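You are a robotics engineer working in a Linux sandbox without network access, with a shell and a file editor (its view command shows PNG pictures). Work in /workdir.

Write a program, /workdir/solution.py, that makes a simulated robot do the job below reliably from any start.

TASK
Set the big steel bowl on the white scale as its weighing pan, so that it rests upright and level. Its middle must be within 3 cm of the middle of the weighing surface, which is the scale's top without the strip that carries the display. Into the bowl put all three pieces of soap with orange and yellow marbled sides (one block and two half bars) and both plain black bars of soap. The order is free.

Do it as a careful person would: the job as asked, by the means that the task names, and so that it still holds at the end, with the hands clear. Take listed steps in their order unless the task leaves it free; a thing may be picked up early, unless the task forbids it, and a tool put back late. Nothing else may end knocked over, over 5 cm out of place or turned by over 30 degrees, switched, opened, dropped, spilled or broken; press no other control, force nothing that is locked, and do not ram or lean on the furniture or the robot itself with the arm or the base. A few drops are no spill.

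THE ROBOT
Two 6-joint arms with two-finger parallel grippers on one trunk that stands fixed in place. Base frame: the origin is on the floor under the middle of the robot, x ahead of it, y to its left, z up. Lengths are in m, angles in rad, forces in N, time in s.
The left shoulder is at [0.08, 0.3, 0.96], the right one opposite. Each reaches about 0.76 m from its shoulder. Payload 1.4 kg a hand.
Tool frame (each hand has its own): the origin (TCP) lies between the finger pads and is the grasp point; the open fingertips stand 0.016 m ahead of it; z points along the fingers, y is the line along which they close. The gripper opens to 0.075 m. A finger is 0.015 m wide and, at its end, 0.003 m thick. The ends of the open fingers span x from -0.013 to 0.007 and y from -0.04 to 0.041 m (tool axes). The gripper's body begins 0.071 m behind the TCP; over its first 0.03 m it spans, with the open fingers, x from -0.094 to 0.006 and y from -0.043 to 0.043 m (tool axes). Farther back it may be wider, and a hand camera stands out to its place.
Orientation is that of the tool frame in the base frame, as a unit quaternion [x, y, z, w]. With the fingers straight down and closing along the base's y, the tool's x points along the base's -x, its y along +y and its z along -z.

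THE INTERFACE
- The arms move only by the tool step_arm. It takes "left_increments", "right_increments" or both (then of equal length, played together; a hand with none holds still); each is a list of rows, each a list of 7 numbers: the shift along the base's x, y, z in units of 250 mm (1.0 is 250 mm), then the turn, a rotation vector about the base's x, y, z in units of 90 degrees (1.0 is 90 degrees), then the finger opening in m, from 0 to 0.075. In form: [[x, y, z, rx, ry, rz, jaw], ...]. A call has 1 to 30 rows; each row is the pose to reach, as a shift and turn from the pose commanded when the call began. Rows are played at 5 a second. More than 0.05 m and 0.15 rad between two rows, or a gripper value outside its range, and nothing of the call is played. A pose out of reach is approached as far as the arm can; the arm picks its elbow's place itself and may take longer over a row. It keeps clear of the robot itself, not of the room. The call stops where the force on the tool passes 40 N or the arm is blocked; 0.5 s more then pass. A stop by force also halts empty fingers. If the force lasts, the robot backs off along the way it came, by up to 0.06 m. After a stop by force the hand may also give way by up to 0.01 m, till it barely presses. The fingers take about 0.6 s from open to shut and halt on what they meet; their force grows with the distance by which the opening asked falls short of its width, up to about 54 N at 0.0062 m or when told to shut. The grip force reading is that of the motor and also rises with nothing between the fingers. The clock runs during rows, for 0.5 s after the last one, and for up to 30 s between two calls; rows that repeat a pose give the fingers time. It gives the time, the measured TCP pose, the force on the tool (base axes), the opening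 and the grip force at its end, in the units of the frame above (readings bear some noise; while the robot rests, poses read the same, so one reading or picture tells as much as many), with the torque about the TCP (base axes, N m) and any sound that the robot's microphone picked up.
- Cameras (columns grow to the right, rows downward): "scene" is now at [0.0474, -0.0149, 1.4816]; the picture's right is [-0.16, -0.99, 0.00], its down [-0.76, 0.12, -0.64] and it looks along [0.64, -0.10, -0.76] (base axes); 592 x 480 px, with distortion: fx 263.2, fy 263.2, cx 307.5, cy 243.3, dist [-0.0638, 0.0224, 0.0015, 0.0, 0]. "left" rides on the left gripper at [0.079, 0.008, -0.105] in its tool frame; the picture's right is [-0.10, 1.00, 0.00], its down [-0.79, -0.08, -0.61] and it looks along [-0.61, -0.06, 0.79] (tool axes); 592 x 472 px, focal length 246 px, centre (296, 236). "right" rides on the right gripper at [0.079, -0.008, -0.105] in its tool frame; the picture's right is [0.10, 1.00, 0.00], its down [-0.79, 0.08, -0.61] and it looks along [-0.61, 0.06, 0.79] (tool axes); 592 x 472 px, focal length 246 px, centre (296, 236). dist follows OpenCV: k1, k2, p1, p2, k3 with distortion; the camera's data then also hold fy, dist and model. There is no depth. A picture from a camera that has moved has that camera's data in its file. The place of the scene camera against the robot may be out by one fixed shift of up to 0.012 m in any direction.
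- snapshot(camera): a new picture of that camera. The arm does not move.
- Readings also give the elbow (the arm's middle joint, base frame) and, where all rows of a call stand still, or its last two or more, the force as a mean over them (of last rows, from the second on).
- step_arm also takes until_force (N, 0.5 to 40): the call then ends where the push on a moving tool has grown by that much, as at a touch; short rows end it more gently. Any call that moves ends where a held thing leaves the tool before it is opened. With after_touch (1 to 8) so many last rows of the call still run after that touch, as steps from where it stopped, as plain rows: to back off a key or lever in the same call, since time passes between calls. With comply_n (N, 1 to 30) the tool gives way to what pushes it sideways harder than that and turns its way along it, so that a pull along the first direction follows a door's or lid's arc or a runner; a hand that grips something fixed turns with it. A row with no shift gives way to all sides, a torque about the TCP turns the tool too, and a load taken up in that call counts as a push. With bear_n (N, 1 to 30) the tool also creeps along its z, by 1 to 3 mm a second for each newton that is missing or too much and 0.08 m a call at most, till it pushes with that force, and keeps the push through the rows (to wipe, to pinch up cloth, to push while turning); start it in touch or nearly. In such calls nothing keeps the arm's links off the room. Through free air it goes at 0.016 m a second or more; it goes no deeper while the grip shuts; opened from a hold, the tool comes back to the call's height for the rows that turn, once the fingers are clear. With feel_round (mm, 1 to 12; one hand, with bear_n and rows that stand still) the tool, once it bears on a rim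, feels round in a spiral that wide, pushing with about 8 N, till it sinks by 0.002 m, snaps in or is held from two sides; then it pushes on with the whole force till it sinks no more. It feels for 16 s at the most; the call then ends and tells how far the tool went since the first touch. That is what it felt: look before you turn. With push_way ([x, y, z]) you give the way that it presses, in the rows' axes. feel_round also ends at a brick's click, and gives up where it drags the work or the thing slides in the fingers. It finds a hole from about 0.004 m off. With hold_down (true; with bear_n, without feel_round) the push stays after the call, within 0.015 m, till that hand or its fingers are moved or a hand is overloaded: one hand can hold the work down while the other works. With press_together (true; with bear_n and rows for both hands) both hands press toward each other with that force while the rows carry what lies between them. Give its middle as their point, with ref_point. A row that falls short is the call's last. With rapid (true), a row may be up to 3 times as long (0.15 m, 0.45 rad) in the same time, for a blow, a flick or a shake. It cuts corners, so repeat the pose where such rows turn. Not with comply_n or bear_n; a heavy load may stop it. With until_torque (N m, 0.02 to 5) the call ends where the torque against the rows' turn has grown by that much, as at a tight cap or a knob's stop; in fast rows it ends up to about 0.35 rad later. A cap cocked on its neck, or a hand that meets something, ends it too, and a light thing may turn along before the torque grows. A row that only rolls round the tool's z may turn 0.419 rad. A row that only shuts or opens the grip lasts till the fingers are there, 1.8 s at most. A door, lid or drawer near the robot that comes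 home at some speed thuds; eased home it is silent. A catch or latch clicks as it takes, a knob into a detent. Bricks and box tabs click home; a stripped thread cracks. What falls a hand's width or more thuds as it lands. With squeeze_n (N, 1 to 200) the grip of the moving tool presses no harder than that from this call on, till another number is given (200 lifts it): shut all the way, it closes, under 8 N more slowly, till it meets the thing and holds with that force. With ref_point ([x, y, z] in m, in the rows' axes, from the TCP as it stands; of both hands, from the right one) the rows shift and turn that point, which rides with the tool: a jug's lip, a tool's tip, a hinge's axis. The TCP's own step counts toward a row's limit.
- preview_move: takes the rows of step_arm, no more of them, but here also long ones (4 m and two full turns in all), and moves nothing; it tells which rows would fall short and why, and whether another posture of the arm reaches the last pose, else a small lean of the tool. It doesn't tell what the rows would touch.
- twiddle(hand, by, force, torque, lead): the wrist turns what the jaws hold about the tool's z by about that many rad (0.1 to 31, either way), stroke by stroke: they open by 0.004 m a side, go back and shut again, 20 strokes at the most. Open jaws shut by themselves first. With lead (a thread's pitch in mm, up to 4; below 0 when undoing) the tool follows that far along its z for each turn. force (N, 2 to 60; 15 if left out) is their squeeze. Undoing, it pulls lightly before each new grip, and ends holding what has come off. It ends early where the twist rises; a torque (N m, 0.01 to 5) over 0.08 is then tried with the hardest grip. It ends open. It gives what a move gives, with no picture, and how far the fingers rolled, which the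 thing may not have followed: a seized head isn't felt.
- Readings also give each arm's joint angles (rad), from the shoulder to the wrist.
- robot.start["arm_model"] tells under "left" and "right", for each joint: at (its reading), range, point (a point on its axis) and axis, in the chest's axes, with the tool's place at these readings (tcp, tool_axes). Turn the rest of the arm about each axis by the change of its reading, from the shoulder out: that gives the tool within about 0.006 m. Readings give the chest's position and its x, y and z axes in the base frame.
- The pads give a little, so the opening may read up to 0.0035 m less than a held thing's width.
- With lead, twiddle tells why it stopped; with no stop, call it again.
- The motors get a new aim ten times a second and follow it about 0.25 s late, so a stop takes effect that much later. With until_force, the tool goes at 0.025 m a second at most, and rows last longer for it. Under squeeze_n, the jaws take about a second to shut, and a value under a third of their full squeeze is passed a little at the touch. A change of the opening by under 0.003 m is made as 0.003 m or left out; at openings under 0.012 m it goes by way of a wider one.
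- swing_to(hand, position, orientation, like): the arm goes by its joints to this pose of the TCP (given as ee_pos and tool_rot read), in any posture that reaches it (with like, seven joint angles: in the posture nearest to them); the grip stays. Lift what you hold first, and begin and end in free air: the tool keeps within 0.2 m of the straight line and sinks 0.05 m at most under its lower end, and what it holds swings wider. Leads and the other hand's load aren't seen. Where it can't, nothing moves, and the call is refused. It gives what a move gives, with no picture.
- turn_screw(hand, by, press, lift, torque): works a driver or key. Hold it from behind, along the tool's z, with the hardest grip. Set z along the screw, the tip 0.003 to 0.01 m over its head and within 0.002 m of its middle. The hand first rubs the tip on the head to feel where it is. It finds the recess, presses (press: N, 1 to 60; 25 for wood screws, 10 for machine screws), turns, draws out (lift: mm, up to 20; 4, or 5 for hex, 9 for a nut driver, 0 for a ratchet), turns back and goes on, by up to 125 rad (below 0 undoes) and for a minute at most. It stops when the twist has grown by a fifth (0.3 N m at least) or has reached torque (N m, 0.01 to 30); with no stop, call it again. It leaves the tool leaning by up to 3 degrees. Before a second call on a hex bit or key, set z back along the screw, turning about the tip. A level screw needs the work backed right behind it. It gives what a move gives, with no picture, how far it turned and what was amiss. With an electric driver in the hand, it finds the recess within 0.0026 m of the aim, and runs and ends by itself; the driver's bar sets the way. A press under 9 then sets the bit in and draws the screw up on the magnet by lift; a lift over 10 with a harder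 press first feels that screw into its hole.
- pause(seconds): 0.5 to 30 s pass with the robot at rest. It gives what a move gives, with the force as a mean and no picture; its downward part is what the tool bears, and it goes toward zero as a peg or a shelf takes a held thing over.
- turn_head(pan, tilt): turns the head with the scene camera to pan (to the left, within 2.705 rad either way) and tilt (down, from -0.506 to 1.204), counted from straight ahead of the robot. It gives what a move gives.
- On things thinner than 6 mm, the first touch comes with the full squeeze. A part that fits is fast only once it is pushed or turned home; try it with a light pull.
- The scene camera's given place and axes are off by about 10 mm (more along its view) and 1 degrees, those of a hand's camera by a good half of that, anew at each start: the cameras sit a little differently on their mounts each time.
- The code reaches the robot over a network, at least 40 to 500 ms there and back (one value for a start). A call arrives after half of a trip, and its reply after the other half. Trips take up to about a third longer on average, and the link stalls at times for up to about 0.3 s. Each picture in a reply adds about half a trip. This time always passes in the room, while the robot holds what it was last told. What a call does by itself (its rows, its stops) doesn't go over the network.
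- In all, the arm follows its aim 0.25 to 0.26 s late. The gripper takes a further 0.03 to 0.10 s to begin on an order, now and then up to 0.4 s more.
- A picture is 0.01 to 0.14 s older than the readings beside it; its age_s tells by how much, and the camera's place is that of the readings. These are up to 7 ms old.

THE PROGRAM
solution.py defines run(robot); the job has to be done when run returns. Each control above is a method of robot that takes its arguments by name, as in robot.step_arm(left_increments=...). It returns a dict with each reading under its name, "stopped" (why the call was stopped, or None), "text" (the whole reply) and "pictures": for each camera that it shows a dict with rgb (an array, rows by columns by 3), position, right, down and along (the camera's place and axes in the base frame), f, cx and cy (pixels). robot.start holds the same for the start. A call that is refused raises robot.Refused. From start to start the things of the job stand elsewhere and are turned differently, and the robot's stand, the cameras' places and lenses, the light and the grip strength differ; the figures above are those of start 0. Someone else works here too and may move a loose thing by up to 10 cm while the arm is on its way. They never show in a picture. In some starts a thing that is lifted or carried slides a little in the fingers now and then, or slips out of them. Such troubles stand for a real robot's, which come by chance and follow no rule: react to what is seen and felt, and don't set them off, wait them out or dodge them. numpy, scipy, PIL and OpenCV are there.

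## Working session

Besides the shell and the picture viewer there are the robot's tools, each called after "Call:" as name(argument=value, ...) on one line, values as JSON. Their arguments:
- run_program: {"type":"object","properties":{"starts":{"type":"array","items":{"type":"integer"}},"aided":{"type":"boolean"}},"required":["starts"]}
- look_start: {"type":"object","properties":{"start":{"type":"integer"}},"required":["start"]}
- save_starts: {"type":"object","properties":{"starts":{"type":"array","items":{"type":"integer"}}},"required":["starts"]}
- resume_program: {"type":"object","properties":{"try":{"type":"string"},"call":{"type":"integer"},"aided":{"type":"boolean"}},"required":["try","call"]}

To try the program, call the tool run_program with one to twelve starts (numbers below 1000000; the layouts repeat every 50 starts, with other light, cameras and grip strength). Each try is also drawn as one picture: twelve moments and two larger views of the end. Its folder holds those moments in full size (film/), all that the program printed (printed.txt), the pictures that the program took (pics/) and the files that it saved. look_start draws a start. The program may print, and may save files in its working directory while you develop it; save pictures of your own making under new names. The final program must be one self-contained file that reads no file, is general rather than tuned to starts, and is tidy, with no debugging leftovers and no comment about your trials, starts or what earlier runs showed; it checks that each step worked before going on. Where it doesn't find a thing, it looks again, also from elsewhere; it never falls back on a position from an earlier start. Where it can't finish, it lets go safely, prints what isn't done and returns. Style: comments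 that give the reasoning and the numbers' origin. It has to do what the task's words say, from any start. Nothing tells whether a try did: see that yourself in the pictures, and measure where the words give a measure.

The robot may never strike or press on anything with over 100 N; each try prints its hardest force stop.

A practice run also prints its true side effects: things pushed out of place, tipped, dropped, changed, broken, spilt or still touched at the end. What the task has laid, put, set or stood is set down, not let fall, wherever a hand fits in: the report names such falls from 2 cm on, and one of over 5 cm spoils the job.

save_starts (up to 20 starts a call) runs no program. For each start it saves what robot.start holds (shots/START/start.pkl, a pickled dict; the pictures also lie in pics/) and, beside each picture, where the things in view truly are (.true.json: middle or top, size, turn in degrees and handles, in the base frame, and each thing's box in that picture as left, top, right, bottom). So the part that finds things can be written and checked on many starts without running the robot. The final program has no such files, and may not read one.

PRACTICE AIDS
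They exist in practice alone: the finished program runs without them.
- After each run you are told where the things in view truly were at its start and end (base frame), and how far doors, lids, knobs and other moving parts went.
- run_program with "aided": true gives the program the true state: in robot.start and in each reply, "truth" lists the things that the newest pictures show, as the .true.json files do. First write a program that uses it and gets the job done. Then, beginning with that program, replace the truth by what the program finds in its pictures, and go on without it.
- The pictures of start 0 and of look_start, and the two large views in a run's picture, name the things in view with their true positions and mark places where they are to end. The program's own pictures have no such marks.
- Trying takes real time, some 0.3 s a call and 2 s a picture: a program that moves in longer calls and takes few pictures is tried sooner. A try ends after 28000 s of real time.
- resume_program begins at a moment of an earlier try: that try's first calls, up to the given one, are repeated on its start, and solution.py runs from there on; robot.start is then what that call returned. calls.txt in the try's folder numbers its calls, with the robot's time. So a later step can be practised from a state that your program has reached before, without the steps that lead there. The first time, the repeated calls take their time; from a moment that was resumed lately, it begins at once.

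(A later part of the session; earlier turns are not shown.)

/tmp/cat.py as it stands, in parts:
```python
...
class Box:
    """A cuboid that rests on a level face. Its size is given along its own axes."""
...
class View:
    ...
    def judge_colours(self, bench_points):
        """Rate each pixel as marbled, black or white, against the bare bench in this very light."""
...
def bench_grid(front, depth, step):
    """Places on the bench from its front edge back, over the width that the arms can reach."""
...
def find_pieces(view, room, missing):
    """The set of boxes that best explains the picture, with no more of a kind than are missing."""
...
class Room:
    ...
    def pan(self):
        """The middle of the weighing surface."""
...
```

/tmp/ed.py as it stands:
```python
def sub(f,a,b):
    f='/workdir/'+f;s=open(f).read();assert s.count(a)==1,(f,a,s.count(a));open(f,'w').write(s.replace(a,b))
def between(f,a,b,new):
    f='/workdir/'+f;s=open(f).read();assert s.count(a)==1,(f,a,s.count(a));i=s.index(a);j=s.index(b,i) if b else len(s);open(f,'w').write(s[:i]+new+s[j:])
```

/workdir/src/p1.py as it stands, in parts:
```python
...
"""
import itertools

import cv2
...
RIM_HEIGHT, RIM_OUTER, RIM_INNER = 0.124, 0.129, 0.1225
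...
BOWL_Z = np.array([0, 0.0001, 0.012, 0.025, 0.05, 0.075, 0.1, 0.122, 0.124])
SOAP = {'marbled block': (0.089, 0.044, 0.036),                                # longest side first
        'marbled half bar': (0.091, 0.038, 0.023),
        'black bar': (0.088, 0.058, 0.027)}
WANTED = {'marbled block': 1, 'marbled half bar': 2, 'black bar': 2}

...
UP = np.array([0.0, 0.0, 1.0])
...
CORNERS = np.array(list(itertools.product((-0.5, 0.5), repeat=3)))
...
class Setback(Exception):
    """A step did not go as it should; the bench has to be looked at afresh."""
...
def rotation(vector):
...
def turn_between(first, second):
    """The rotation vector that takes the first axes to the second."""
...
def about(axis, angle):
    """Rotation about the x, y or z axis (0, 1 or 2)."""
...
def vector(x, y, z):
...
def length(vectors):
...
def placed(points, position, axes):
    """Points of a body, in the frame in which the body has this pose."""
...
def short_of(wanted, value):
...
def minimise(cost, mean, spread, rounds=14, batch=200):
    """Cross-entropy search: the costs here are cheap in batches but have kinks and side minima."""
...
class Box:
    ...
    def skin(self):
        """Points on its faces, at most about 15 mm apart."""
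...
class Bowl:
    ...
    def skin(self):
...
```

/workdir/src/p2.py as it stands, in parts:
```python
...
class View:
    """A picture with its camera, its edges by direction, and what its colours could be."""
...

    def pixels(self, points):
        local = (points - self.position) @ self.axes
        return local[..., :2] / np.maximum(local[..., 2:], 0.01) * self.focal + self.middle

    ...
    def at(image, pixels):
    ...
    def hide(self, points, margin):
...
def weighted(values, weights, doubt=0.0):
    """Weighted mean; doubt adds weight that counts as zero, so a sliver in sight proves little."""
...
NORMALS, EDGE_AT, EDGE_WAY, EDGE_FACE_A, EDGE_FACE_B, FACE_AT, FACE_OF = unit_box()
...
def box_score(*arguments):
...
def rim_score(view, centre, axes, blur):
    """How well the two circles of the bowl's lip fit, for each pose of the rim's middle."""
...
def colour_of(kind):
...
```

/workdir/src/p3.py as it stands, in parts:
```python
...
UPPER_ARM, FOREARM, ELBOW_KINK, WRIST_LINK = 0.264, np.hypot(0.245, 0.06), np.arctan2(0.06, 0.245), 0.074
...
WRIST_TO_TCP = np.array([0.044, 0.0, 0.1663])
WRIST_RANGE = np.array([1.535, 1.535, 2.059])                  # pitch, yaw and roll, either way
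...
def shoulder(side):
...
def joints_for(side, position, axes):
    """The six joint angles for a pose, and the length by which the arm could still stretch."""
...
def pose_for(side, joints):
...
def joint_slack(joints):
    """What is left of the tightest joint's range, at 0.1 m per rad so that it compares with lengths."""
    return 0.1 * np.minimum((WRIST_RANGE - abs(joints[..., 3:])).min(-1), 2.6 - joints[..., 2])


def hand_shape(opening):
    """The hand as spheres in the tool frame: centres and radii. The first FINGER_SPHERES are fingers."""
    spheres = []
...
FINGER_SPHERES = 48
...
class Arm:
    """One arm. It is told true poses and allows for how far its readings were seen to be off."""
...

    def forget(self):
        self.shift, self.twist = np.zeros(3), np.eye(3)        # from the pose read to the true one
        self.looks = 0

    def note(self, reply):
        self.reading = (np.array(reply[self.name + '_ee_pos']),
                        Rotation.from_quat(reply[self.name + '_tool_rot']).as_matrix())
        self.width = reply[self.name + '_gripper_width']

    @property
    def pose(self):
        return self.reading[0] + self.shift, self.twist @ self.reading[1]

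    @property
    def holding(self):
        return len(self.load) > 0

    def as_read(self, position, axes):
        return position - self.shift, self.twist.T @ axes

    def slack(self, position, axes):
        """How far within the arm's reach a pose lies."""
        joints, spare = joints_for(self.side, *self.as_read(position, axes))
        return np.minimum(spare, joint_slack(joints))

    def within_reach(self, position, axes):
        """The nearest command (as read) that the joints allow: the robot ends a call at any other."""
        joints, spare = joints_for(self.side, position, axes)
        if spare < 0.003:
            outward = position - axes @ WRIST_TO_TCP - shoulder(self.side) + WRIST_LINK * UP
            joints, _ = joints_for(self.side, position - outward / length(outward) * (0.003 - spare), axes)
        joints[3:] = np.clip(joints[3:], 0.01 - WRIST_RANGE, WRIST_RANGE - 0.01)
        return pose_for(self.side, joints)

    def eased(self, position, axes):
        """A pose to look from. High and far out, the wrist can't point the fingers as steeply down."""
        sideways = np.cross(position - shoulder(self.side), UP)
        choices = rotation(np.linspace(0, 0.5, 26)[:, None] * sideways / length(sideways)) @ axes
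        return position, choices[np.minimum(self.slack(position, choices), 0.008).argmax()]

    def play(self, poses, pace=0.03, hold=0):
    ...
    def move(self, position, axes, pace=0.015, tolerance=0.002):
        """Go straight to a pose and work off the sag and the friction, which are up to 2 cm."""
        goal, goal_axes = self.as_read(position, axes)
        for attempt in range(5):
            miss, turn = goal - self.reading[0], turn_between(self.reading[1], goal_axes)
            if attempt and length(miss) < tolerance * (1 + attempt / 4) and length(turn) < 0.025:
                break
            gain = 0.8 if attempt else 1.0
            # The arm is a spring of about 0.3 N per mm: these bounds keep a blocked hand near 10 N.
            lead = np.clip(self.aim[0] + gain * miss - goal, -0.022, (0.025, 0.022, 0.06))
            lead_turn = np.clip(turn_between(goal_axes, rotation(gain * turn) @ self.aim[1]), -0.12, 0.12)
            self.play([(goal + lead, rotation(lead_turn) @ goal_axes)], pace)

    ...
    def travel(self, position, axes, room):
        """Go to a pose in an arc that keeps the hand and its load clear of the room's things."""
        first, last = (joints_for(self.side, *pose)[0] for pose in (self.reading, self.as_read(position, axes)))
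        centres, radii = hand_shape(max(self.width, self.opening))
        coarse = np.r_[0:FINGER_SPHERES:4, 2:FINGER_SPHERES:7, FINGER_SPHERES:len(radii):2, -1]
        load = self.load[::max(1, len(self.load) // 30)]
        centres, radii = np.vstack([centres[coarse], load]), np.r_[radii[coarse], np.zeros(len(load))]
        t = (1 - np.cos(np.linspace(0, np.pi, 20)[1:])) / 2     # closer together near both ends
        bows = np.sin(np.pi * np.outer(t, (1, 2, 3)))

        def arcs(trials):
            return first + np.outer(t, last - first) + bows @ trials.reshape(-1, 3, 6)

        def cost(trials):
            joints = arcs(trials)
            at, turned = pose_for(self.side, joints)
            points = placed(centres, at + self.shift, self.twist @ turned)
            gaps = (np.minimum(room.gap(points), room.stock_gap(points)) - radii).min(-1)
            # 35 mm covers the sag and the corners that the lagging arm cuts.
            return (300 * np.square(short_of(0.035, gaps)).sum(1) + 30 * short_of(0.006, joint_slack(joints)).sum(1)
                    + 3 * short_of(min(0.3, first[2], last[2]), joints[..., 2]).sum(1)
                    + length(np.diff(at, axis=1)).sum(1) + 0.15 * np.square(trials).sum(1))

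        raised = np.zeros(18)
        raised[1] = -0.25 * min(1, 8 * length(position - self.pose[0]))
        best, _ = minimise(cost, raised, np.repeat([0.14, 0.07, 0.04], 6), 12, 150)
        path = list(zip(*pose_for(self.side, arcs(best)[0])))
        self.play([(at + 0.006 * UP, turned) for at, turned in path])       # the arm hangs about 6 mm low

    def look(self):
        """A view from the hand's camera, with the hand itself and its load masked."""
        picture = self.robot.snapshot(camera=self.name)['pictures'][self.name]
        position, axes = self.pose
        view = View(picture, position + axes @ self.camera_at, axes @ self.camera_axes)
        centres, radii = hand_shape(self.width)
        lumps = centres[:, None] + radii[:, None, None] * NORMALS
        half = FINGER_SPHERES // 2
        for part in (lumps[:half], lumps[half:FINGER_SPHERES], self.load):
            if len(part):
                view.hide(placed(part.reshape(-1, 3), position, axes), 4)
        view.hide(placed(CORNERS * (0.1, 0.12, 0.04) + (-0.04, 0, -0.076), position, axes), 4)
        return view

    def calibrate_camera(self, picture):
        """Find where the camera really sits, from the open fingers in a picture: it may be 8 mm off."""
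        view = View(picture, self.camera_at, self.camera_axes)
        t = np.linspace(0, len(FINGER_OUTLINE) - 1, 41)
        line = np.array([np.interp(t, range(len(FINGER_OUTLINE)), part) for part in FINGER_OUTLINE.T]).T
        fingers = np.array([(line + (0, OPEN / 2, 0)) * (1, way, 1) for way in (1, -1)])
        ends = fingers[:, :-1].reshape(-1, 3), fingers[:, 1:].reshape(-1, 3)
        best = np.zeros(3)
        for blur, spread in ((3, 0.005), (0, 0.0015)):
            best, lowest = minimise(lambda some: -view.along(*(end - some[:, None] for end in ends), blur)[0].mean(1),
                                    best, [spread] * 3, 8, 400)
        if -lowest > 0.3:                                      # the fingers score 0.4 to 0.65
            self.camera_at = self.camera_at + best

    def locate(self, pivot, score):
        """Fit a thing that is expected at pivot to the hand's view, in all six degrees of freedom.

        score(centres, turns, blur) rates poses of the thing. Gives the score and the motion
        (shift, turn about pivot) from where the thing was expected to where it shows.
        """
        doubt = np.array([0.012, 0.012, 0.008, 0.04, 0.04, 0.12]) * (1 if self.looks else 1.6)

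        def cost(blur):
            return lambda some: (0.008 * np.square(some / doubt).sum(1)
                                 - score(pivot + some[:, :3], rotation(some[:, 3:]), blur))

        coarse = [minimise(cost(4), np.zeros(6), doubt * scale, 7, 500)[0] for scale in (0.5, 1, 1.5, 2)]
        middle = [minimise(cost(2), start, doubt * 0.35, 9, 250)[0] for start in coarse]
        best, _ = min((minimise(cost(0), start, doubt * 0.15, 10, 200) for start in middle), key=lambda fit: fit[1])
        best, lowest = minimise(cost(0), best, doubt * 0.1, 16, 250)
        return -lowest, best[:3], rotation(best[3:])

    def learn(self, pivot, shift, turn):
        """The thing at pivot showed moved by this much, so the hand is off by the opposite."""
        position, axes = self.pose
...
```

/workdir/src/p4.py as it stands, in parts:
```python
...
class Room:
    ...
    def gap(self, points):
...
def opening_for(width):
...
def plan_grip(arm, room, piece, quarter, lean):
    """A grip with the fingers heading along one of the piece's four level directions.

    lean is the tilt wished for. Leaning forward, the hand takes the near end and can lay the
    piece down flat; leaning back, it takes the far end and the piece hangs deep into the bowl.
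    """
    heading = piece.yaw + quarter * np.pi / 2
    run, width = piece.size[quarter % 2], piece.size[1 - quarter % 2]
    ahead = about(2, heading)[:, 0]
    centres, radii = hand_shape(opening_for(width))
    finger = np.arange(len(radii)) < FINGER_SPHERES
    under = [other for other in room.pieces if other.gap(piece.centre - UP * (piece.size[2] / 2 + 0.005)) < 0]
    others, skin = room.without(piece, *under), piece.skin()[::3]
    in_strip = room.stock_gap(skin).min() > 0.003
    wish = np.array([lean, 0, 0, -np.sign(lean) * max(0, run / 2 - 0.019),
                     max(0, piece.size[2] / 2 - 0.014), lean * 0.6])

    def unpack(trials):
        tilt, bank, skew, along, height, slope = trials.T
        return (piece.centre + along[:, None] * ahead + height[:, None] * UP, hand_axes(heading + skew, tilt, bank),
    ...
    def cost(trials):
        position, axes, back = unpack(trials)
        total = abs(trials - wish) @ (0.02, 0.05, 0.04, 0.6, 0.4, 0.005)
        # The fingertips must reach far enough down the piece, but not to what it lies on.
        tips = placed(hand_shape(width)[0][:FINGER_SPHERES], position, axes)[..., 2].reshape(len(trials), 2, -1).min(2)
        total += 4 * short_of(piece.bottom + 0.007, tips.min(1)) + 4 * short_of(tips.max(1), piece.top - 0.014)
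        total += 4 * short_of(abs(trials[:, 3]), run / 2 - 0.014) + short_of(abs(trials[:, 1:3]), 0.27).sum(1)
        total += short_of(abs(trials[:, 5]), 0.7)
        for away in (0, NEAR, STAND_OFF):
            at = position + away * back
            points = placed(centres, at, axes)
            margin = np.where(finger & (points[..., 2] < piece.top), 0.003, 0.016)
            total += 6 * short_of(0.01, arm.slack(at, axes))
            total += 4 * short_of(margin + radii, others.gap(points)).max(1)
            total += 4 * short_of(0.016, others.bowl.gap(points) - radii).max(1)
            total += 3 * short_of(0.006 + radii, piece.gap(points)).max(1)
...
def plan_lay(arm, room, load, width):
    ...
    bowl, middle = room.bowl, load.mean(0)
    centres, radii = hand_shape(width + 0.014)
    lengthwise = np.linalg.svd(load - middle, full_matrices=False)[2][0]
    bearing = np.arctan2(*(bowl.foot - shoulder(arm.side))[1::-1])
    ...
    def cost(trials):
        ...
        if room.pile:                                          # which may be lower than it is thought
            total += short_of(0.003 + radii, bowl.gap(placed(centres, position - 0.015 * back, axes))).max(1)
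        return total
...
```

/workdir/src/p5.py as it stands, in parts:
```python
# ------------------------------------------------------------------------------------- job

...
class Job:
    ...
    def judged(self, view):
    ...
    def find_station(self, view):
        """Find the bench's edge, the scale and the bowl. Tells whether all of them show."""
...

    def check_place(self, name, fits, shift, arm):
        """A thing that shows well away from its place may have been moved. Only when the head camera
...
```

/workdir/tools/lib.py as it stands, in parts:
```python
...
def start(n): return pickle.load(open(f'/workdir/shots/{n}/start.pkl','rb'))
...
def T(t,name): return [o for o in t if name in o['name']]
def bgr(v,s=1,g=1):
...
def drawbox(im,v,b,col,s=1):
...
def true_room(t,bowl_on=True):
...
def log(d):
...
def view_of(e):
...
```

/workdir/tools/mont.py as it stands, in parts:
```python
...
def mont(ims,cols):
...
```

```bash
cd /workdir && cp -r src /tmp/src_v2 && python - <<'E'
exec(open('/tmp/ed.py').read())
# ---- vision: levelling
sub('src/p2.py','''    def pixels(self, points):
''','''    def squaring_turn(self, doubt):
        """The turn that squares the camera with the room, to about half a degree.

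        The long lines in sight (bench, stock, walls, window) mostly run along the base's axes, so
        the plane through the camera and such a line holds one of these axes.
        """
        lines = cv2.createLineSegmentDetector().detect((255 * np.sqrt(self.rgb.mean(2))).astype(np.uint8))[0]
        ends = np.zeros((1, 2, 2)) if lines is None else lines.reshape(-1, 2, 2)
        ends = ends[(self.at(self.seen, ends).min(1) > 0.5) & (length(ends[:, 0] - ends[:, 1]) > 12)]
        sizes = length(ends[:, 0] - ends[:, 1])
        rays = vector(*np.moveaxis((ends - self.middle) / self.focal, -1, 0), 1) @ self.axes.T
        normals = np.cross(rays[:, 0], rays[:, 1])
        normals /= length(normals)[:, None]

        def cost(tolerance):
            def rate(turns):
                off = abs(normals @ np.swapaxes(rotation(turns), 1, 2)).min(2) / np.hypot(tolerance, 0.35 / sizes)
                return 0.004 * np.square(turns / doubt).sum(1) - weighted(np.exp(-off ** 2 / 2), np.minimum(sizes, 120))
            return rate

        starts = [minimise(cost(tolerance), np.zeros(3), 1.5 * doubt, 7, 300)[0] for tolerance in (0.03, 0.015, 0.008)]
        return min((minimise(cost(0.004), start, [0.012] * 3, 8, 150) for start in starts), key=lambda fit: fit[1])[0]

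    def pixels(self, points):
''')
# ---- kinematics
sub('src/p3.py','''    return 0.1 * np.minimum((WRIST_RANGE - abs(joints[..., 3:])).min(-1), 2.6 - joints[..., 2])


def hand_shape(opening):
    """The hand as spheres in the tool frame: centres and radii. The first FINGER_SPHERES are fingers."""''','''    return 0.1 * np.minimum((WRIST_RANGE - abs(joints[..., 3:])).min(-1), 1.19 - abs(joints[..., 2] - 1.45))


def sensitivity(side, joints):
    """How the hand shifts and turns with each of the six joints, and with a shift of the whole arm."""
    (position, axes), (moved, turned) = pose_for(side, joints), pose_for(side, joints + 1e-5 * np.eye(6))
    return np.c_[np.c_[moved - position, turn_between(axes, turned)].T / 1e-5, np.eye(6, 3)]


@functools.lru_cache(maxsize=8)
def hand_shape(opening):
    """The hand as spheres in the tool frame: centres and radii. The first FINGER_SPHERES are fingers."""''')
sub('src/p1.py','import itertools\n','import functools\nimport itertools\n')
between('src/p3.py','    def forget(self):','    def within_reach','''    def forget(self):
        """Start afresh with the errors: an offset of each joint, and a shift of the arm against the
        room as the head camera sees it. The joints may be 3 degrees off each, but in such a way that
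        the TCP is out by only some millimetres at the bench's edge. The head camera adds a centimetre."""
        self.errors, self.covariance = np.zeros(9), np.diag(np.square([0.05] * 6 + [0] * 3))
        self.learn(sensitivity(self.side, np.array([0, 0.6, 0.8, 1.3, 0, 0]))[:3], np.zeros(3), 0.005)
        self.covariance[6:8, 6:8] = 0.008 ** 2 * np.eye(2)

    def learn(self, slopes, miss, noise):
        """A Kalman filter's update from three measures that depend on the errors with these slopes."""
        gain = self.covariance @ slopes.T @ np.linalg.inv(slopes @ self.covariance @ slopes.T + noise ** 2 * np.eye(3))
        self.errors = self.errors + gain @ miss
        self.covariance = self.covariance - gain @ slopes @ self.covariance

    def note(self, reply):
        self.reading = (np.array(reply[self.name + '_ee_pos']),
                        Rotation.from_quat(reply[self.name + '_tool_rot']).as_matrix())
        self.joints = joints_for(self.side, *self.reading)[0]
        self.width = reply[self.name + '_gripper_width']

    def pose_at(self, joints):
        """Where the hand truly is when its joints read like this."""
        position, axes = pose_for(self.side, joints + self.errors[:6])
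        return position + self.errors[6:], axes

    def joints_at(self, position, axes):
        """What the joints read at a true pose, and how far within the arm's reach it lies."""
        joints, spare = joints_for(self.side, position - self.errors[6:], axes)
        joints -= self.errors[:6]
        return joints, np.minimum(spare, joint_slack(joints))

    @property
    def pose(self):
        return self.pose_at(self.joints)

    @property
    def slopes(self):
        return sensitivity(self.side, self.joints + self.errors[:6])

    @property
    def doubt(self):
        """How far the hand may be shifted and turned from its pose, as standard deviations."""
        return np.sqrt(np.diag(self.slopes @ self.covariance @ self.slopes.T))

    @property
    def holding(self):
        return len(self.load) > 0

    def slack(self, position, axes):
        return self.joints_at(position, axes)[1]

    def body(self, position, axes, opening):
        """The spheres of the hand at a pose, and two for the wrist's motor, which stands out ahead."""
        centres, radii = hand_shape(opening)
        wrist = position - axes @ WRIST_TO_TCP
        ahead = np.cross(axes[..., 2], np.cross(UP, wrist - shoulder(self.side)))
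        motor = wrist[..., None, :] + (ahead / length(ahead)[..., None])[..., None, :] * [[0.04], [0.08]]
        return np.concatenate([placed(centres, position, axes), motor], -2), np.r_[radii, 0.035, 0.035]

''')
sub('src/p3.py','''        """The nearest command (as read) that the joints allow: the robot ends a call at any other."""
        joints, spare = joints_for(self.side, position, axes)
        if spare < 0.003:
            outward = position - axes @ WRIST_TO_TCP - shoulder(self.side) + WRIST_LINK * UP
            joints, _ = joints_for(self.side, position - outward / length(outward) * (0.003 - spare), axes)''','''        """The nearest command (as read) that the joints allow: the robot ends a call at any other.
        The elbow stays bent by 15 degrees, as a straighter arm reads its friction as a large force."""
        joints, spare = joints_for(self.side, position, axes)
        if spare < 0.0045:
            outward = position - axes @ WRIST_TO_TCP - shoulder(self.side) + WRIST_LINK * UP
            joints, _ = joints_for(self.side, position - outward / length(outward) * (0.0045 - spare), axes)''')
sub('src/p3.py','goal, goal_axes = self.as_read(position, axes)','goal, goal_axes = pose_for(self.side, self.joints_at(position, axes)[0])')
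between('src/p3.py','        first, last = (joints_for','        t = (1 - np.cos','''        first, last = self.joints, self.joints_at(position, axes)[0]
        coarse = np.r_[0:FINGER_SPHERES:4, 2:FINGER_SPHERES:7, FINGER_SPHERES:FINGER_SPHERES + 23:2, -3:0]
        load = self.load[::max(1, len(self.load) // 30)]
''')
sub('src/p3.py','''            at, turned = pose_for(self.side, joints)
            points = placed(centres, at + self.shift, self.twist @ turned)
''','''            at, turned = self.pose_at(joints)
            points, radii = self.body(at, turned, max(self.width, self.opening))
            points = np.concatenate([points[..., coarse, :], placed(load, at, turned)], -2)
            radii = np.r_[radii[coarse], np.zeros(len(load))]
''')
between('src/p3.py','    def look(self):','    def calibrate_camera','''    def look(self):
        """A view from the hand's camera, squared with the room, with the hand and its load masked."""
        view = View(self.robot.snapshot(camera=self.name)['pictures'][self.name], self.camera_at, self.camera_axes)
        centres, radii = hand_shape(self.width)
        lumps = centres[:, None] + radii[:, None, None] * NORMALS
        half = FINGER_SPHERES // 2
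        for part in (lumps[:half], lumps[half:FINGER_SPHERES], self.load, CORNERS * (0.1, 0.12, 0.04) - (0.04, 0, 0.076)):
            if len(part):
                view.hide(part.reshape(-1, 3), 4)
        # From one look to the next the joints' play changes, and each thing has its own error of place.
        self.covariance = self.covariance + np.diag(np.square([0.003] * 6 + [0.004, 0.004, 0.0015]))
        view.axes = self.pose[1] @ self.camera_axes
        self.learn(self.slopes[3:], view.squaring_turn(self.doubt[3:] + 0.008), 0.01)
        position, axes = self.pose
        view.position, view.axes = position + axes @ self.camera_at, axes @ self.camera_axes
        return view

''')
between('src/p3.py','    def locate(self, pivot, score):',None,'''    def locate(self, pivot, score):
        """Fit a thing that stands at a known height, and is expected at pivot, to the hand's view.

        score(centres, turns, blur) rates poses of the thing. Gives the score, the angle that it
        has turned by, and how far from its expected place it shows against the fingers.
        """
        doubt = np.r_[self.doubt[:3] + (0.005, 0.005, 0.002), 0.008, 0.008, 0.12]

        def cost(blur):
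            return lambda some: (0.008 * np.square(some / doubt).sum(1)
                                 - score(pivot + some[:, :3], rotation(some[:, 3:]), blur))

        spreads = [doubt * (scale, scale, 1, 0.3, 0.3, scale) for scale in (0.5, 1, 1.5, 2.5)]
        coarse = [minimise(cost(4), np.zeros(6), spread, 6, 400)[0] for spread in spreads]
        middle = [minimise(cost(2), start, doubt * 0.5, 7, 200)[0] for start in coarse]
        best, _ = min((minimise(cost(0), start, doubt * 0.25, 8, 200) for start in middle), key=lambda fit: fit[1])
        best, lowest = minimise(cost(0), best, doubt * 0.15, 12, 200)
        return -lowest, best[5], best[:3] + np.cross(best[3:] * (1, 1, 0), self.pose[0] - pivot)

''')
# ---- planners
sub('src/p4.py','''    centres, radii = hand_shape(opening_for(width))
    finger = np.arange(len(radii)) < FINGER_SPHERES
''','')
sub('src/p4.py','''            points = placed(centres, at, axes)
            margin =''','''            points, radii = arm.body(at, axes, opening_for(width))
            finger = np.arange(len(radii)) < FINGER_SPHERES
            margin =''')
sub('src/p4.py','''    centres, radii = hand_shape(width + 0.014)
''','')
sub('src/p4.py','''            points = placed(centres, at, axes)
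            total += (6 if''','''            points, radii = arm.body(at, axes, width + 0.014)
            total += (6 if''')
sub('src/p4.py','''            total += short_of(0.003 + radii, bowl.gap(placed(centres, position - 0.015 * back, axes))).max(1)''','''            points, radii = arm.body(position - 0.015 * back, axes, width + 0.014)
            total += short_of(0.003 + radii, bowl.gap(points)).max(1)''')
between('src/p5.py','    def check_place','    # ----------------------------------------------------------------------','''    def accept(self, arm, name, fits, shift):
        """A thing shows shifted, so the hand is off by the opposite. But one that shows well away from
        its place may have been moved, so that is believed only once the head camera has looked again."""
        if not fits or length(shift) > (0.055 if self.setbacks or arm.holding else 3.3 * arm.doubt[:2].max()):
            raise Setback('the %s is not where it was seen' % name)
        arm.covariance[6:8, 6:8] += np.outer(shift[:2], shift[:2])      # a large shift is not the joints' doing
        arm.learn(arm.slopes[:3], -shift, 0.0015)

    def sight_bowl(self, arm):
        """Set the arm's errors from the bowl's rim. Gives how far off the hand was."""
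        view, centre = arm.look(), self.room.bowl.foot + UP * RIM_HEIGHT
        score, _, shift = arm.locate(centre, lambda centres, turns, blur: rim_score(view, centres, turns, blur))
        self.accept(arm, 'bowl', score > (0.22 if arm.holding else 0.3), shift)
        return length(shift)

    def sight_piece(self, arm, piece, first=False):
        """Set the arm's errors and the piece's yaw from a close view. Gives the angle it has turned by."""
        view = self.judged(arm.look())
        # From afar an upright piece looks square, so it may stand a quarter turn from how it seemed.
        quarters = (0, 1) if first and piece.size[2] == piece.size.max() else (0,)
        fits = []
        for yaw in piece.yaw + np.pi / 2 * np.array(quarters):
            score, turned, shift = arm.locate(piece.centre, lambda centres, turns, blur: box_score(
                view, colour_of(piece.kind), centres, turns @ about(2, yaw), piece.size, blur))
            fits.append((score, yaw + turned - piece.yaw, shift))
        score, turned, shift = max(fits, key=lambda fit: fit[0])
        self.accept(arm, piece.kind, score > 0.4, shift)
        piece.yaw += turned
        return turned

''')
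E
cat > /tmp/rp.py <<'E'
exec(open('/workdir/tools/lib.py').read())
G={(g['run'][-11:],g['call']):g for i in(0,1) for g in pickle.load(open('/tmp/gt%d.pkl'%i,'rb'))}
class Rb:
    def snapshot(s,camera): return {'pictures':{camera:s.pic}}
out=[]
for d in sorted(glob.glob('runs/01[67]_*'))[int(sys.argv[1])::2]:
    rb=Rb();rb.start=start(0);job=Job(rb);job.setbacks=1
    for e in log(d):
        if not e['what'].startswith('sight'):continue
        arm=getattr(job,e['arm']);rb.pic=e['pic'];arm.reading=e['reading'];arm.joints=joints_for(arm.side,*arm.reading)[0];arm.width=e['width'];arm.load=e['load']
        p,R=e['pose'];arm.camera_at=(e['position']-p)@R;arm.camera_axes=R.T@e['axes'];job.room=e['room'];pc=e['piece']
        rec=[];loc=Arm.locate
        def spy(a,*x): r=loc(a,*x);rec.append(r);return r
        Arm.locate=spy;t=time.time();ok=1
        try: job.sight_piece(arm,pc,len(e['fits'])>1) if pc else job.sight_bowl(arm)
        except Setback: ok=0
        Arm.locate=loc;t=time.time()-t
        g=G[d[-11:],e['call']];bel=pc.centre if pc else job.room.bowl.foot+[0,0,.062]
        C=[o for o in e['truth'] if ('bowl' if not pc else 'tar' if 'black' in pc.kind else 'marbled') in o['name']]
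        if not C: continue
        o=min(C,key=lambda o:length(np.array(o['centre'])-bel));tc=np.array(o['centre'])
        new=(arm.pose[0]-bel)-(g['true'][0]-tc)
        f=max(e['fits'],key=lambda f:f[1]);old=f[3].T@(p-f[0]-f[2])-(g['true'][0]-tc)
        dy=np.degrees(pc.yaw)-o['yaw']-({'marbled block':118,'marbled half bar':162,'black bar':0}[pc.kind]) if pc else 0
        out.append(dict(run=d[-11:],call=e['call'],kind=pc.kind if pc else 'bowl'+'H'*arm.holding,ok=ok,new=new,old=old,gs=g['score'],score=max(r[0] for r in rec),shift=max(rec,key=lambda r:r[0])[2],t=t,dy=(dy+90)%180-90,os=f[1]))
pickle.dump(out,open('/tmp/rp%s.pkl'%sys.argv[1],'wb'))
E
cat > /tmp/rps.py <<'E'
import pickle,numpy as np
np.set_printoptions(precision=2,suppress=True)
O=sum([pickle.load(open('/tmp/rp%d.pkl'%i,'rb')) for i in(0,1)],[])
for k in sorted({o['kind'] for o in O}):
    S=[o for o in O if o['kind']==k and o['ok']]
    for w in('old','new'):
        E=np.array([o[w] for o in S])*1000;print('%-17s'%k,len(S),w,'med',np.median(E,0).round(1),'p90',np.percentile(abs(E),90,0).round(1),end=' ')
        print(('score %s dy %s t %.1f'%(np.percentile([o['score'] for o in S],[0,10,50]),np.percentile([o['dy'] for o in S],[5,50,95]).round(),np.mean([o['t'] for o in S]))) if w=='new' else '')
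for o in O:
    if not o['ok'] or abs(o['new']).max()>.009 or abs(o['dy'])>10:print(o['run'][-7:],o['call'],o['kind'][-8:],o['ok'],'%.2f/%.2f gt %.2f'%(o['score'],o['os'],o['gs']),(o['shift']*1000).round(),(o['new']*1000).round(),int(o['dy']))
E
(OMP_NUM_THREADS=1 python /tmp/rp.py 0 & OMP_NUM_THREADS=1 python /tmp/rp.py 1; wait) 2>&1 | tail; python /tmp/rps.py
```

```text
black bar         70 old med [ 0.5 -0.6 -0.6] p90 [4.1 7.9 5.5] 
black bar         70 new med [ 0.9 -0.9 -0.3] p90 [3.  6.4 3.3] score [0.45 0.56 0.71] dy [-1. -0.  1.] t 0.5
bowl              29 old med [ -1.8   0.2 -59. ] p90 [10.7  3.7 62.3] 
bowl              29 new med [ 0.4 -0.  -0.2] p90 [6.9 2.6 3. ] score [0.34 0.44 0.5 ] dy [0. 0. 0.] t 0.8
bowlH             91 old med [  0.7  -0.4 -62.5] p90 [ 7.2  5.5 65.3] 
bowlH             91 new med [ 0.1 -0.3  0.2] p90 [6.7 2.1 3. ] score [0.34 0.4  0.45] dy [0. 0. 0.] t 0.8
marbled block     45 old med [-1.3 -0.5  6.1] p90 [12.4  5.3 19.5] 
marbled block     45 new med [-1.2  0.1  3.5] p90 [4.8 2.5 7.9] score [0.59 0.73 0.8 ] dy [-4. -2.  2.] t 0.7
marbled half bar  87 old med [-2.1 -4.4  4. ] p90 [ 8.1 16.8 14.8] 
marbled half bar  87 new med [-2.  -5.5  3.5] p90 [4.6 9.9 5.5] score [0.45 0.63 0.75] dy [-2. -1.  0.] t 0.6
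_start0 17 bowl 1 0.34/0.50 gt 0.33 [-13.  19.  -6.] [-12.  12.  -1.] 0
_start0 126 half bar 1 0.71/0.74 gt 0.29 [ 3.  6. -3.] [-3. -9.  5.] 0
_start0 174 half bar 1 0.89/0.92 gt 0.30 [ 4.  8. -2.] [ -4. -10.   5.] 0
_start0 178 half bar 1 0.78/0.84 gt 0.30 [3. 7. 3.] [ -5. -13.   4.] 0
_start2 8 bowl 0 0.39/0.44 gt 0.34 [-18. -74.  -0.] [-17. -75.  -1.] 0
_start2 272 lack bar 1 0.87/0.86 gt 0.18 [-1. -1.  1.] [  3. -46.  -4.] 0
start17 143 half bar 1 0.71/0.80 gt 0.30 [ 1. -0.  1.] [-5. -9.  4.] 0
start17 325 half bar 1 0.64/0.66 gt 0.36 [10. 11.  1.] [ -6. -11.   4.] 0
start17 328 half bar 1 0.78/0.72 gt 0.35 [-3. -2. -4.] [ -3. -11.   6.] 3
start17 340 half bar 1 0.92/0.94 gt 0.31 [-2. -3. -3.] [ -5. -10.   6.] 0
_start3 9 bowl 0 0.29/0.35 gt 0.20 [ 60. -24.   1.] [ 61. -23.  -0.] 0
_start3 160 half bar 1 0.63/0.61 gt 0.31 [4. 0. 3.] [-3. -9.  4.] -1
_start3 178 half bar 1 0.87/0.85 gt 0.26 [ 2. 10. -5.] [-2. -9.  5.] 0
_start3 186 half bar 1 0.66/0.73 gt 0.31 [2. 3. 2.] [-3. -9.  3.] -2
_start4 9 bowl 0 0.28/0.33 gt 0.22 [ 21. -80.   1.] [ 21. -80.   1.] 0
_start4 165 half bar 1 0.66/0.69 gt 0.30 [ 8.  9. -2.] [ -3. -10.   5.] 0
_start4 167 half bar 1 0.58/0.61 gt 0.28 [1. 1. 1.] [ -5. -11.   4.] 0
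_start7 58 ed block 0 0.19/0.46 gt 0.27 [11. 30. -2.] [18. 86.  4.] 1
_start7 69 half bar 1 0.87/0.84 gt 0.28 [ 4.  9. -5.] [-3. -9.  3.] 0
_start7 114 half bar 1 0.97/1.00 gt 0.32 [-2.  4. -7.] [ -3. -11.   5.] 0
_start7 116 half bar 1 0.83/0.90 gt 0.31 [ 2. -3.  3.] [ -4. -11.   6.] -2
_start7 119 half bar 1 0.71/0.83 gt 0.30 [ 2.  2. -1.] [ -6. -10.   6.] -2
_start7 209 lack bar 1 0.92/0.93 gt 0.21 [ 2. -1.  1.] [  3. -35.   2.] 0
_start7 256 ed block 1 0.84/0.84 gt 0.29 [-10.  -6.  -4.] [-10.   0.   2.] -2
start10 75 ed block 1 0.77/0.84 gt 0.31 [ 5. -3. -2.] [-10.   4.   3.] -3
start10 103 ed block 1 0.83/0.88 gt 0.28 [ -4.   5. -10.] [-7. -2. 14.] 2
_start1 147 half bar 1 0.77/0.80 gt 0.29 [ 4.  7. -3.] [-4. -9.  3.] -1
_start1 150 half bar 1 0.68/0.73 gt 0.31 [1. 2. 2.] [-3. -9.  3.] 0
start34 11 bowl 0 0.36/0.46 gt 0.28 [-33.  61.   1.] [-39.  61.   5.] 0
start34 77 ed block 1 0.88/0.91 gt 0.28 [  2.   3. -11.] [-2.  0. 13.] 2
start34 80 ed block 1 0.91/0.94 gt 0.25 [-0. -1.  1.] [ 0. -0. 10.] -1
start34 279 half bar 1 0.66/0.62 gt 0.33 [1. 6. 4.] [ -5. -12.   5.] 0
start34 330 bowl 1 0.54/0.54 gt 0.20 [ 2.  1. -1.] [-9.  0.  3.] 0
_start6 152 bowlH 0 0.12/0.15 gt 0.29 [1. 5. 1.] [  33. -160.  -10.] 0
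_start6 168 bowl 0 0.21/0.38 gt 0.12 [-14.   6.  -7.] [ 7. 29.  6.] 0
_start6 172 bowl 0 0.21/0.47 gt 0.12 [-5. -1. -7.] [ 3. 11.  8.] 0
_start6 209 lack bar 1 0.45/0.46 gt 0.31 [-6.  7.  1.] [  1. -17.   4.] 0
_start6 216 lack bar 1 0.54/0.49 gt 0.29 [0. 0. 0.] [  1. -18.   6.] 1
_start6 225 half bar 1 0.70/0.79 gt 0.25 [ 3.  6. -2.] [-4. -9.  5.] 0
_start6 229 half bar 1 0.45/0.65 gt 0.29 [-6. -5.  0.] [5. 1. 4.] -24
_start6 242 bowlH 0 0.16/0.14 gt 0.24 [-19.  15.   4.] [  10. -150.   -8.] 0
_start6 276 bowl 0 0.16/0.41 gt 0.08 [-8. -0. -3.] [ 1. -3.  7.] 0
```

```bash
cd /workdir && cat > /tmp/sz.py <<'E'
exec(open('/workdir/tools/lib.py').read())
G={(g['run'][-11:],g['call']):g for i in(0,1) for g in pickle.load(open('/tmp/gt%d.pkl'%i,'rb'))}
V={}
for d in sorted(glob.glob('runs/01[67]_*')):
    for e in log(d):
        if e['what']!='sight_piece':continue
        g=G[d[-11:],e['call']];pc=e['piece']
        if g['score']<.26:continue
        C=[o for o in e['truth'] if ('tar' if 'black' in pc.kind else 'marbled') in o['name']]
        if not C: continue
        o=min(C,key=lambda o:length(np.array(o['centre'])-pc.centre))
        k=(pc.kind,round(o['centre'][2],2))
        if len(V.setdefault(k,[]))>=26:continue
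        v=view_of(e);v.position,v.axes=g['cam'];v.judge_colours(bench_grid(e['room'].front+.02,.06,.02))
        y=np.radians(o['yaw']+{'marbled block':118,'marbled half bar':162,'black bar':0}[pc.kind])
        V[k].append((v,np.array(o['centre']),y,d[-7:],e['call']))
for k,S in sorted(V.items()):
    s0=np.array({'marbled block':(.044,.036,.089)}.get(k[0],(.091,.023,.038) if 'half' in k[0] else (.088,.058,.027)))
    J=np.random.default_rng(0).normal(0,.0012,(60,3))
    def cost(T):
        return np.array([-np.mean([box_score(v,colour_of(k[0]),c+about(2,y)@t[3:6]+J,np.tile(about(2,y+t[6]),(60,1,1)),s0+t[:3],0).max() for v,c,y,*_ in S]) for t in T])
    b,c=minimise(cost,np.zeros(7),[.002]*6+[.02],7,50)
    print(k,len(S),'size',((s0+b[:3])*1000).round(1),'off',(b[3:6]*1000).round(1),'yaw %.1f'%np.degrees(b[6]),'%.3f -> %.3f'%(-cost(np.zeros((1,7)))[0],-c),flush=True)
ims=[]
for k,S in sorted(V.items()):
    if 'marb' not in k[0]:continue
    s0=np.array({'marbled block':(.044,.036,.089)}.get(k[0],(.091,.023,.038)))
    for v,c,y,*n in S[2::5][:5]:
        im=bgr(v,2,.9);drawbox(im,v,Box('',c,y,s0),(0,255,0),2);q=(v.pixels(c)*2).astype(int);im=np.pad(im,((200,200),(200,200),(0,0)));ims.append(im[max(0,q[1]+30):max(0,q[1]+30)+340,q[0]+60:q[0]+340])
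cv2.imwrite('view/a.png',mont(ims,5))
E
python /tmp/sz.py
```

```text
('black bar', 0.87) 15 size [87.9 57.  25. ] off [ 1.  -0.7  0.5] yaw 0.2 0.703 -> 0.793
('black bar', 0.9) 26 size [87.9 58.3 25.1] off [-1.  -1.   0.7] yaw -0.4 0.611 -> 0.658
('marbled block', 0.9) 26 size [40.8 34.8 88.1] off [-1.8  0.1  1.2] yaw -2.6 0.708 -> 0.765
('marbled half bar', 0.88) 26 size [88.4 21.3 38.8] off [-1.5  0.9 -0.6] yaw -0.5 0.714 -> 0.801
('marbled half bar', 0.92) 26 size [89.4 23.1 36.1] off [ 0.2 -0.4 -1.6] yaw -0.8 0.609 -> 0.683
```

View /workdir/view/a.png

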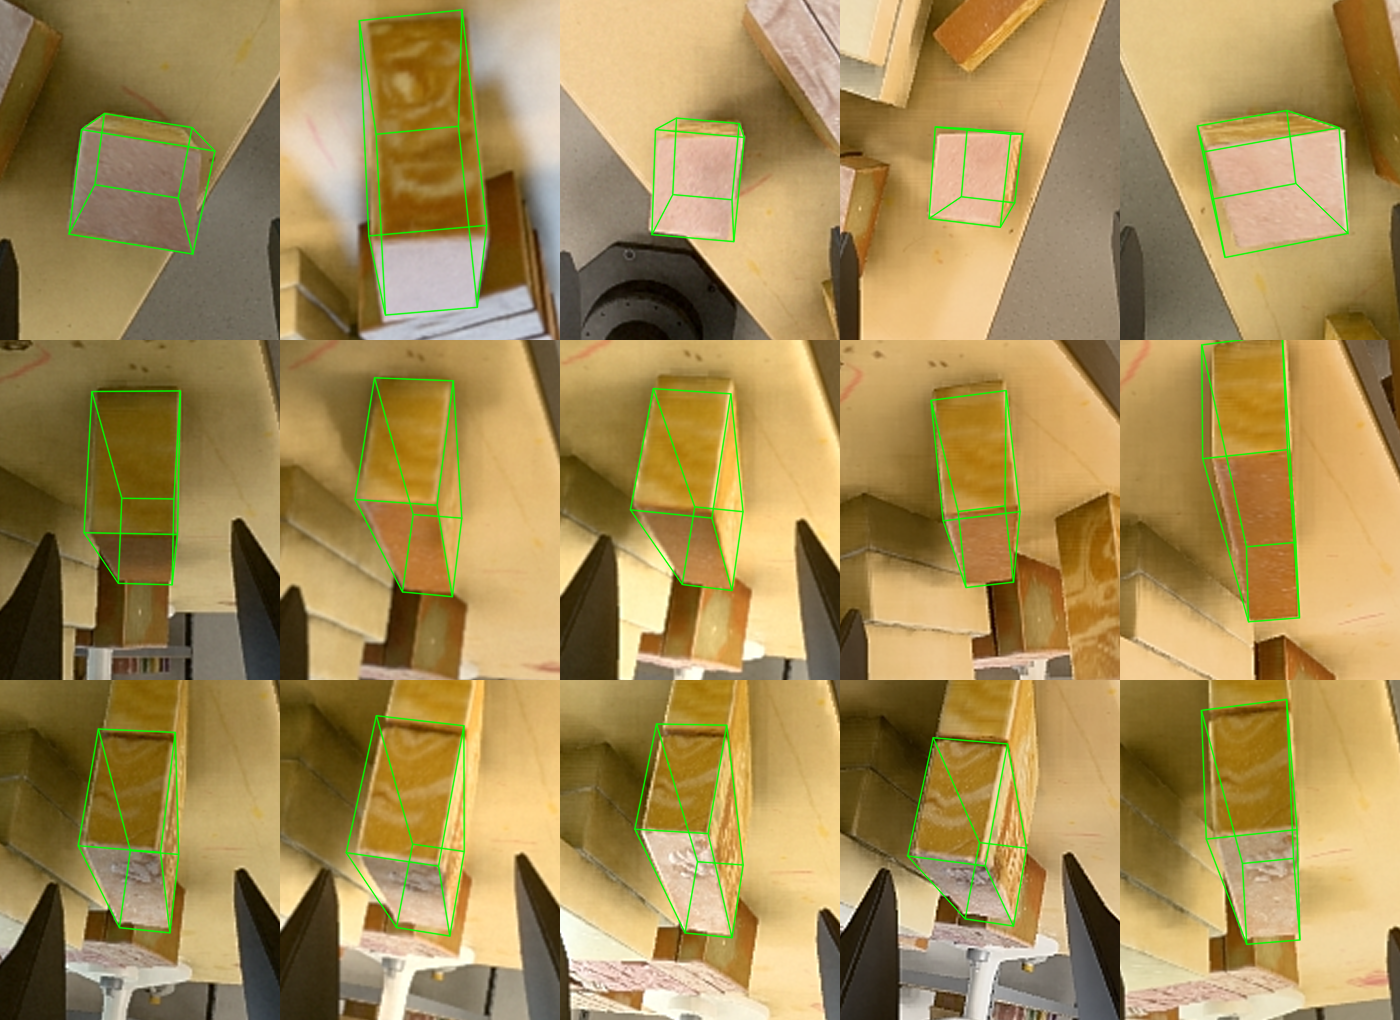

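```bash
cd /workdir && python - <<'E'
exec(open('/tmp/ed.py').read())
sub('src/p1.py',"(0.089, 0.044, 0.036),   ","(0.089, 0.043, 0.036),   ")
sub('src/p1.py',"WANTED = {","BEVEL = 0.0016                                 # by which the soap's outline is smaller than that\nWANTED = {")
sub('src/p5.py',"turns @ about(2, yaw), piece.size, blur))","turns @ about(2, yaw), piece.size - BEVEL, blur))")
E
(OMP_NUM_THREADS=1 python /tmp/rp.py 0 & OMP_NUM_THREADS=1 python /tmp/rp.py 1; wait) 2>&1 | tail; python /tmp/rps.py | grep -v -E " old |_start6 (1[5-9]|2)|bowl 0"
cat > /tmp/hd.py <<'E'
exec(open('/workdir/tools/lib.py').read())
class Rb:
    def turn_head(s,**k):pass
    def snapshot(s,camera): return {'pictures':{camera:s.pic}}
for lev in(0,1):
  R=[]
  for d in sorted(glob.glob('runs/01[567]_*')):
    e=log(d)[0];t=e['truth'];rb=Rb();rb.start=start(0);job=Job(rb)
    v=View(e['pic']);turn=np.zeros(3)
    if lev: turn=v.squaring_turn(np.full(3,.025));v.axes=rotation(turn)@v.axes
    job.find_station(v);job.judged(v).hide(job.room.bowl.skin(),2);P=find_pieces(v,job.room,job.missing)
    tr=true_room(t,False);r=job.room;off=r.pan-tr.pan
    blk=[p for p in P if 'block' in p.kind][0]
    R.append(np.r_[np.degrees(turn),1000*off[:2],1000*(r.bowl.foot-tr.bowl.foot-off)[:2],1000*(blk.centre-tr.pieces[0].centre-off)[:2],1000*(r.front-r.pan[0]+.118),np.degrees(r.scale.yaw)])
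  R=np.array(R);print('mean',R.mean(0).round(1),'\nsd  ',R.std(0).round(1))
E
python /tmp/hd.py
```

```text
black bar         70 new med [ 1.3 -4.2 -2.5] p90 [3.7 9.2 4.8] score [0.44 0.55 0.73] dy [-1. -0.  0.] t 0.5
bowl              29 new med [ 0.4 -0.  -0.2] p90 [6.9 2.6 3. ] score [0.34 0.44 0.5 ] dy [0. 0. 0.] t 0.7
bowlH             91 new med [ 0.2 -0.3 -0.2] p90 [6.8 1.9 3.1] score [0.33 0.41 0.45] dy [0. 0. 0.] t 0.8
marbled block     45 new med [-0.7 -0.3 -3.2] p90 [5.4 2.1 6.7] score [0.6  0.72 0.79] dy [-4. -2.  2.] t 0.7
marbled half bar  87 new med [ 0.9  0.1 -0.3] p90 [3.5 6.5 3.9] score [0.45 0.64 0.75] dy [-2. -1.  1.] t 0.5
_start0 17 bowl 1 0.34/0.50 gt 0.33 [-13.  19.  -6.] [-12.  12.  -1.] 0
_start2 67 ed block 1 0.72/0.75 gt 0.25 [0. 1. 1.] [ -1.  -0. -11.] -2
_start2 171 half bar 1 0.68/0.60 gt 0.31 [-1. -1.  1.] [ 6. 11. -3.] -1
_start2 272 lack bar 1 0.92/0.86 gt 0.18 [-0. -1. -1.] [  4. -50.  -6.] 0
_start2 276 lack bar 1 0.71/0.68 gt 0.27 [-0. -0.  3.] [  3. -11.  -4.] 0
start17 75 half bar 1 1.00/1.03 gt 0.26 [ -3. -10.   7.] [  7.   7. -16.] -1
start17 78 half bar 1 0.93/1.01 gt 0.25 [0. 3. 1.] [  2.   6. -12.] -1
start17 83 half bar 1 0.90/1.01 gt 0.24 [-1. -1. -1.] [  4.  10. -11.] -1
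start17 101 bowlH 1 0.33/0.34 gt 0.37 [ 9. -6. -1.] [15. -0. -6.] 0
start17 328 half bar 1 0.74/0.72 gt 0.35 [ 2.  9. -8.] [ -1. -10.   5.] 3
_start4 113 half bar 1 0.59/0.65 gt 0.28 [-2. -8.  2.] [ 6. 11. -6.] 0
_start7 58 ed block 0 0.15/0.46 gt 0.27 [ 10. -12.   1.] [16. 84. -4.] 1
_start7 209 lack bar 1 0.94/0.93 gt 0.21 [ 0. -1. -0.] [  4. -40.  -1.] 0
_start1 272 lack bar 1 0.84/0.83 gt 0.24 [-1. -1. -1.] [ 2. -9. -5.] 0
start34 77 ed block 1 0.85/0.91 gt 0.28 [  8.  -1. -17.] [-4. -1. 12.] 2
start34 80 ed block 1 0.91/0.94 gt 0.25 [ 1. -2. -4.] [-2. -0. 12.] -1
start34 330 bowl 1 0.54/0.54 gt 0.20 [ 2.  1. -1.] [-9.  0.  3.] 0
start34 378 lack bar 1 0.63/0.71 gt 0.30 [-0.  3.  2.] [ 1. -9. -2.] -1
start34 429 lack bar 1 0.69/0.67 gt 0.28 [-2. -0. -1.] [  2. -10.  -4.] 0
mean [ 0.   0.   0.  -2.7 -0.1 -0.1 -2.7  2.5  1.4  4.5 11.7] 
sd   [ 0.   0.   0.   9.9  8.6  4.9  1.6  4.3  4.3  1.8 44.7]
mean [ 0.   0.3  0.2 -7.5  2.5  1.5 -2.5  1.7  1.7  4.1 -0.1] 
sd   [ 0.5  0.5  0.4 10.   6.8  1.5  1.7  1.6  2.5  0.9  0.4]
```

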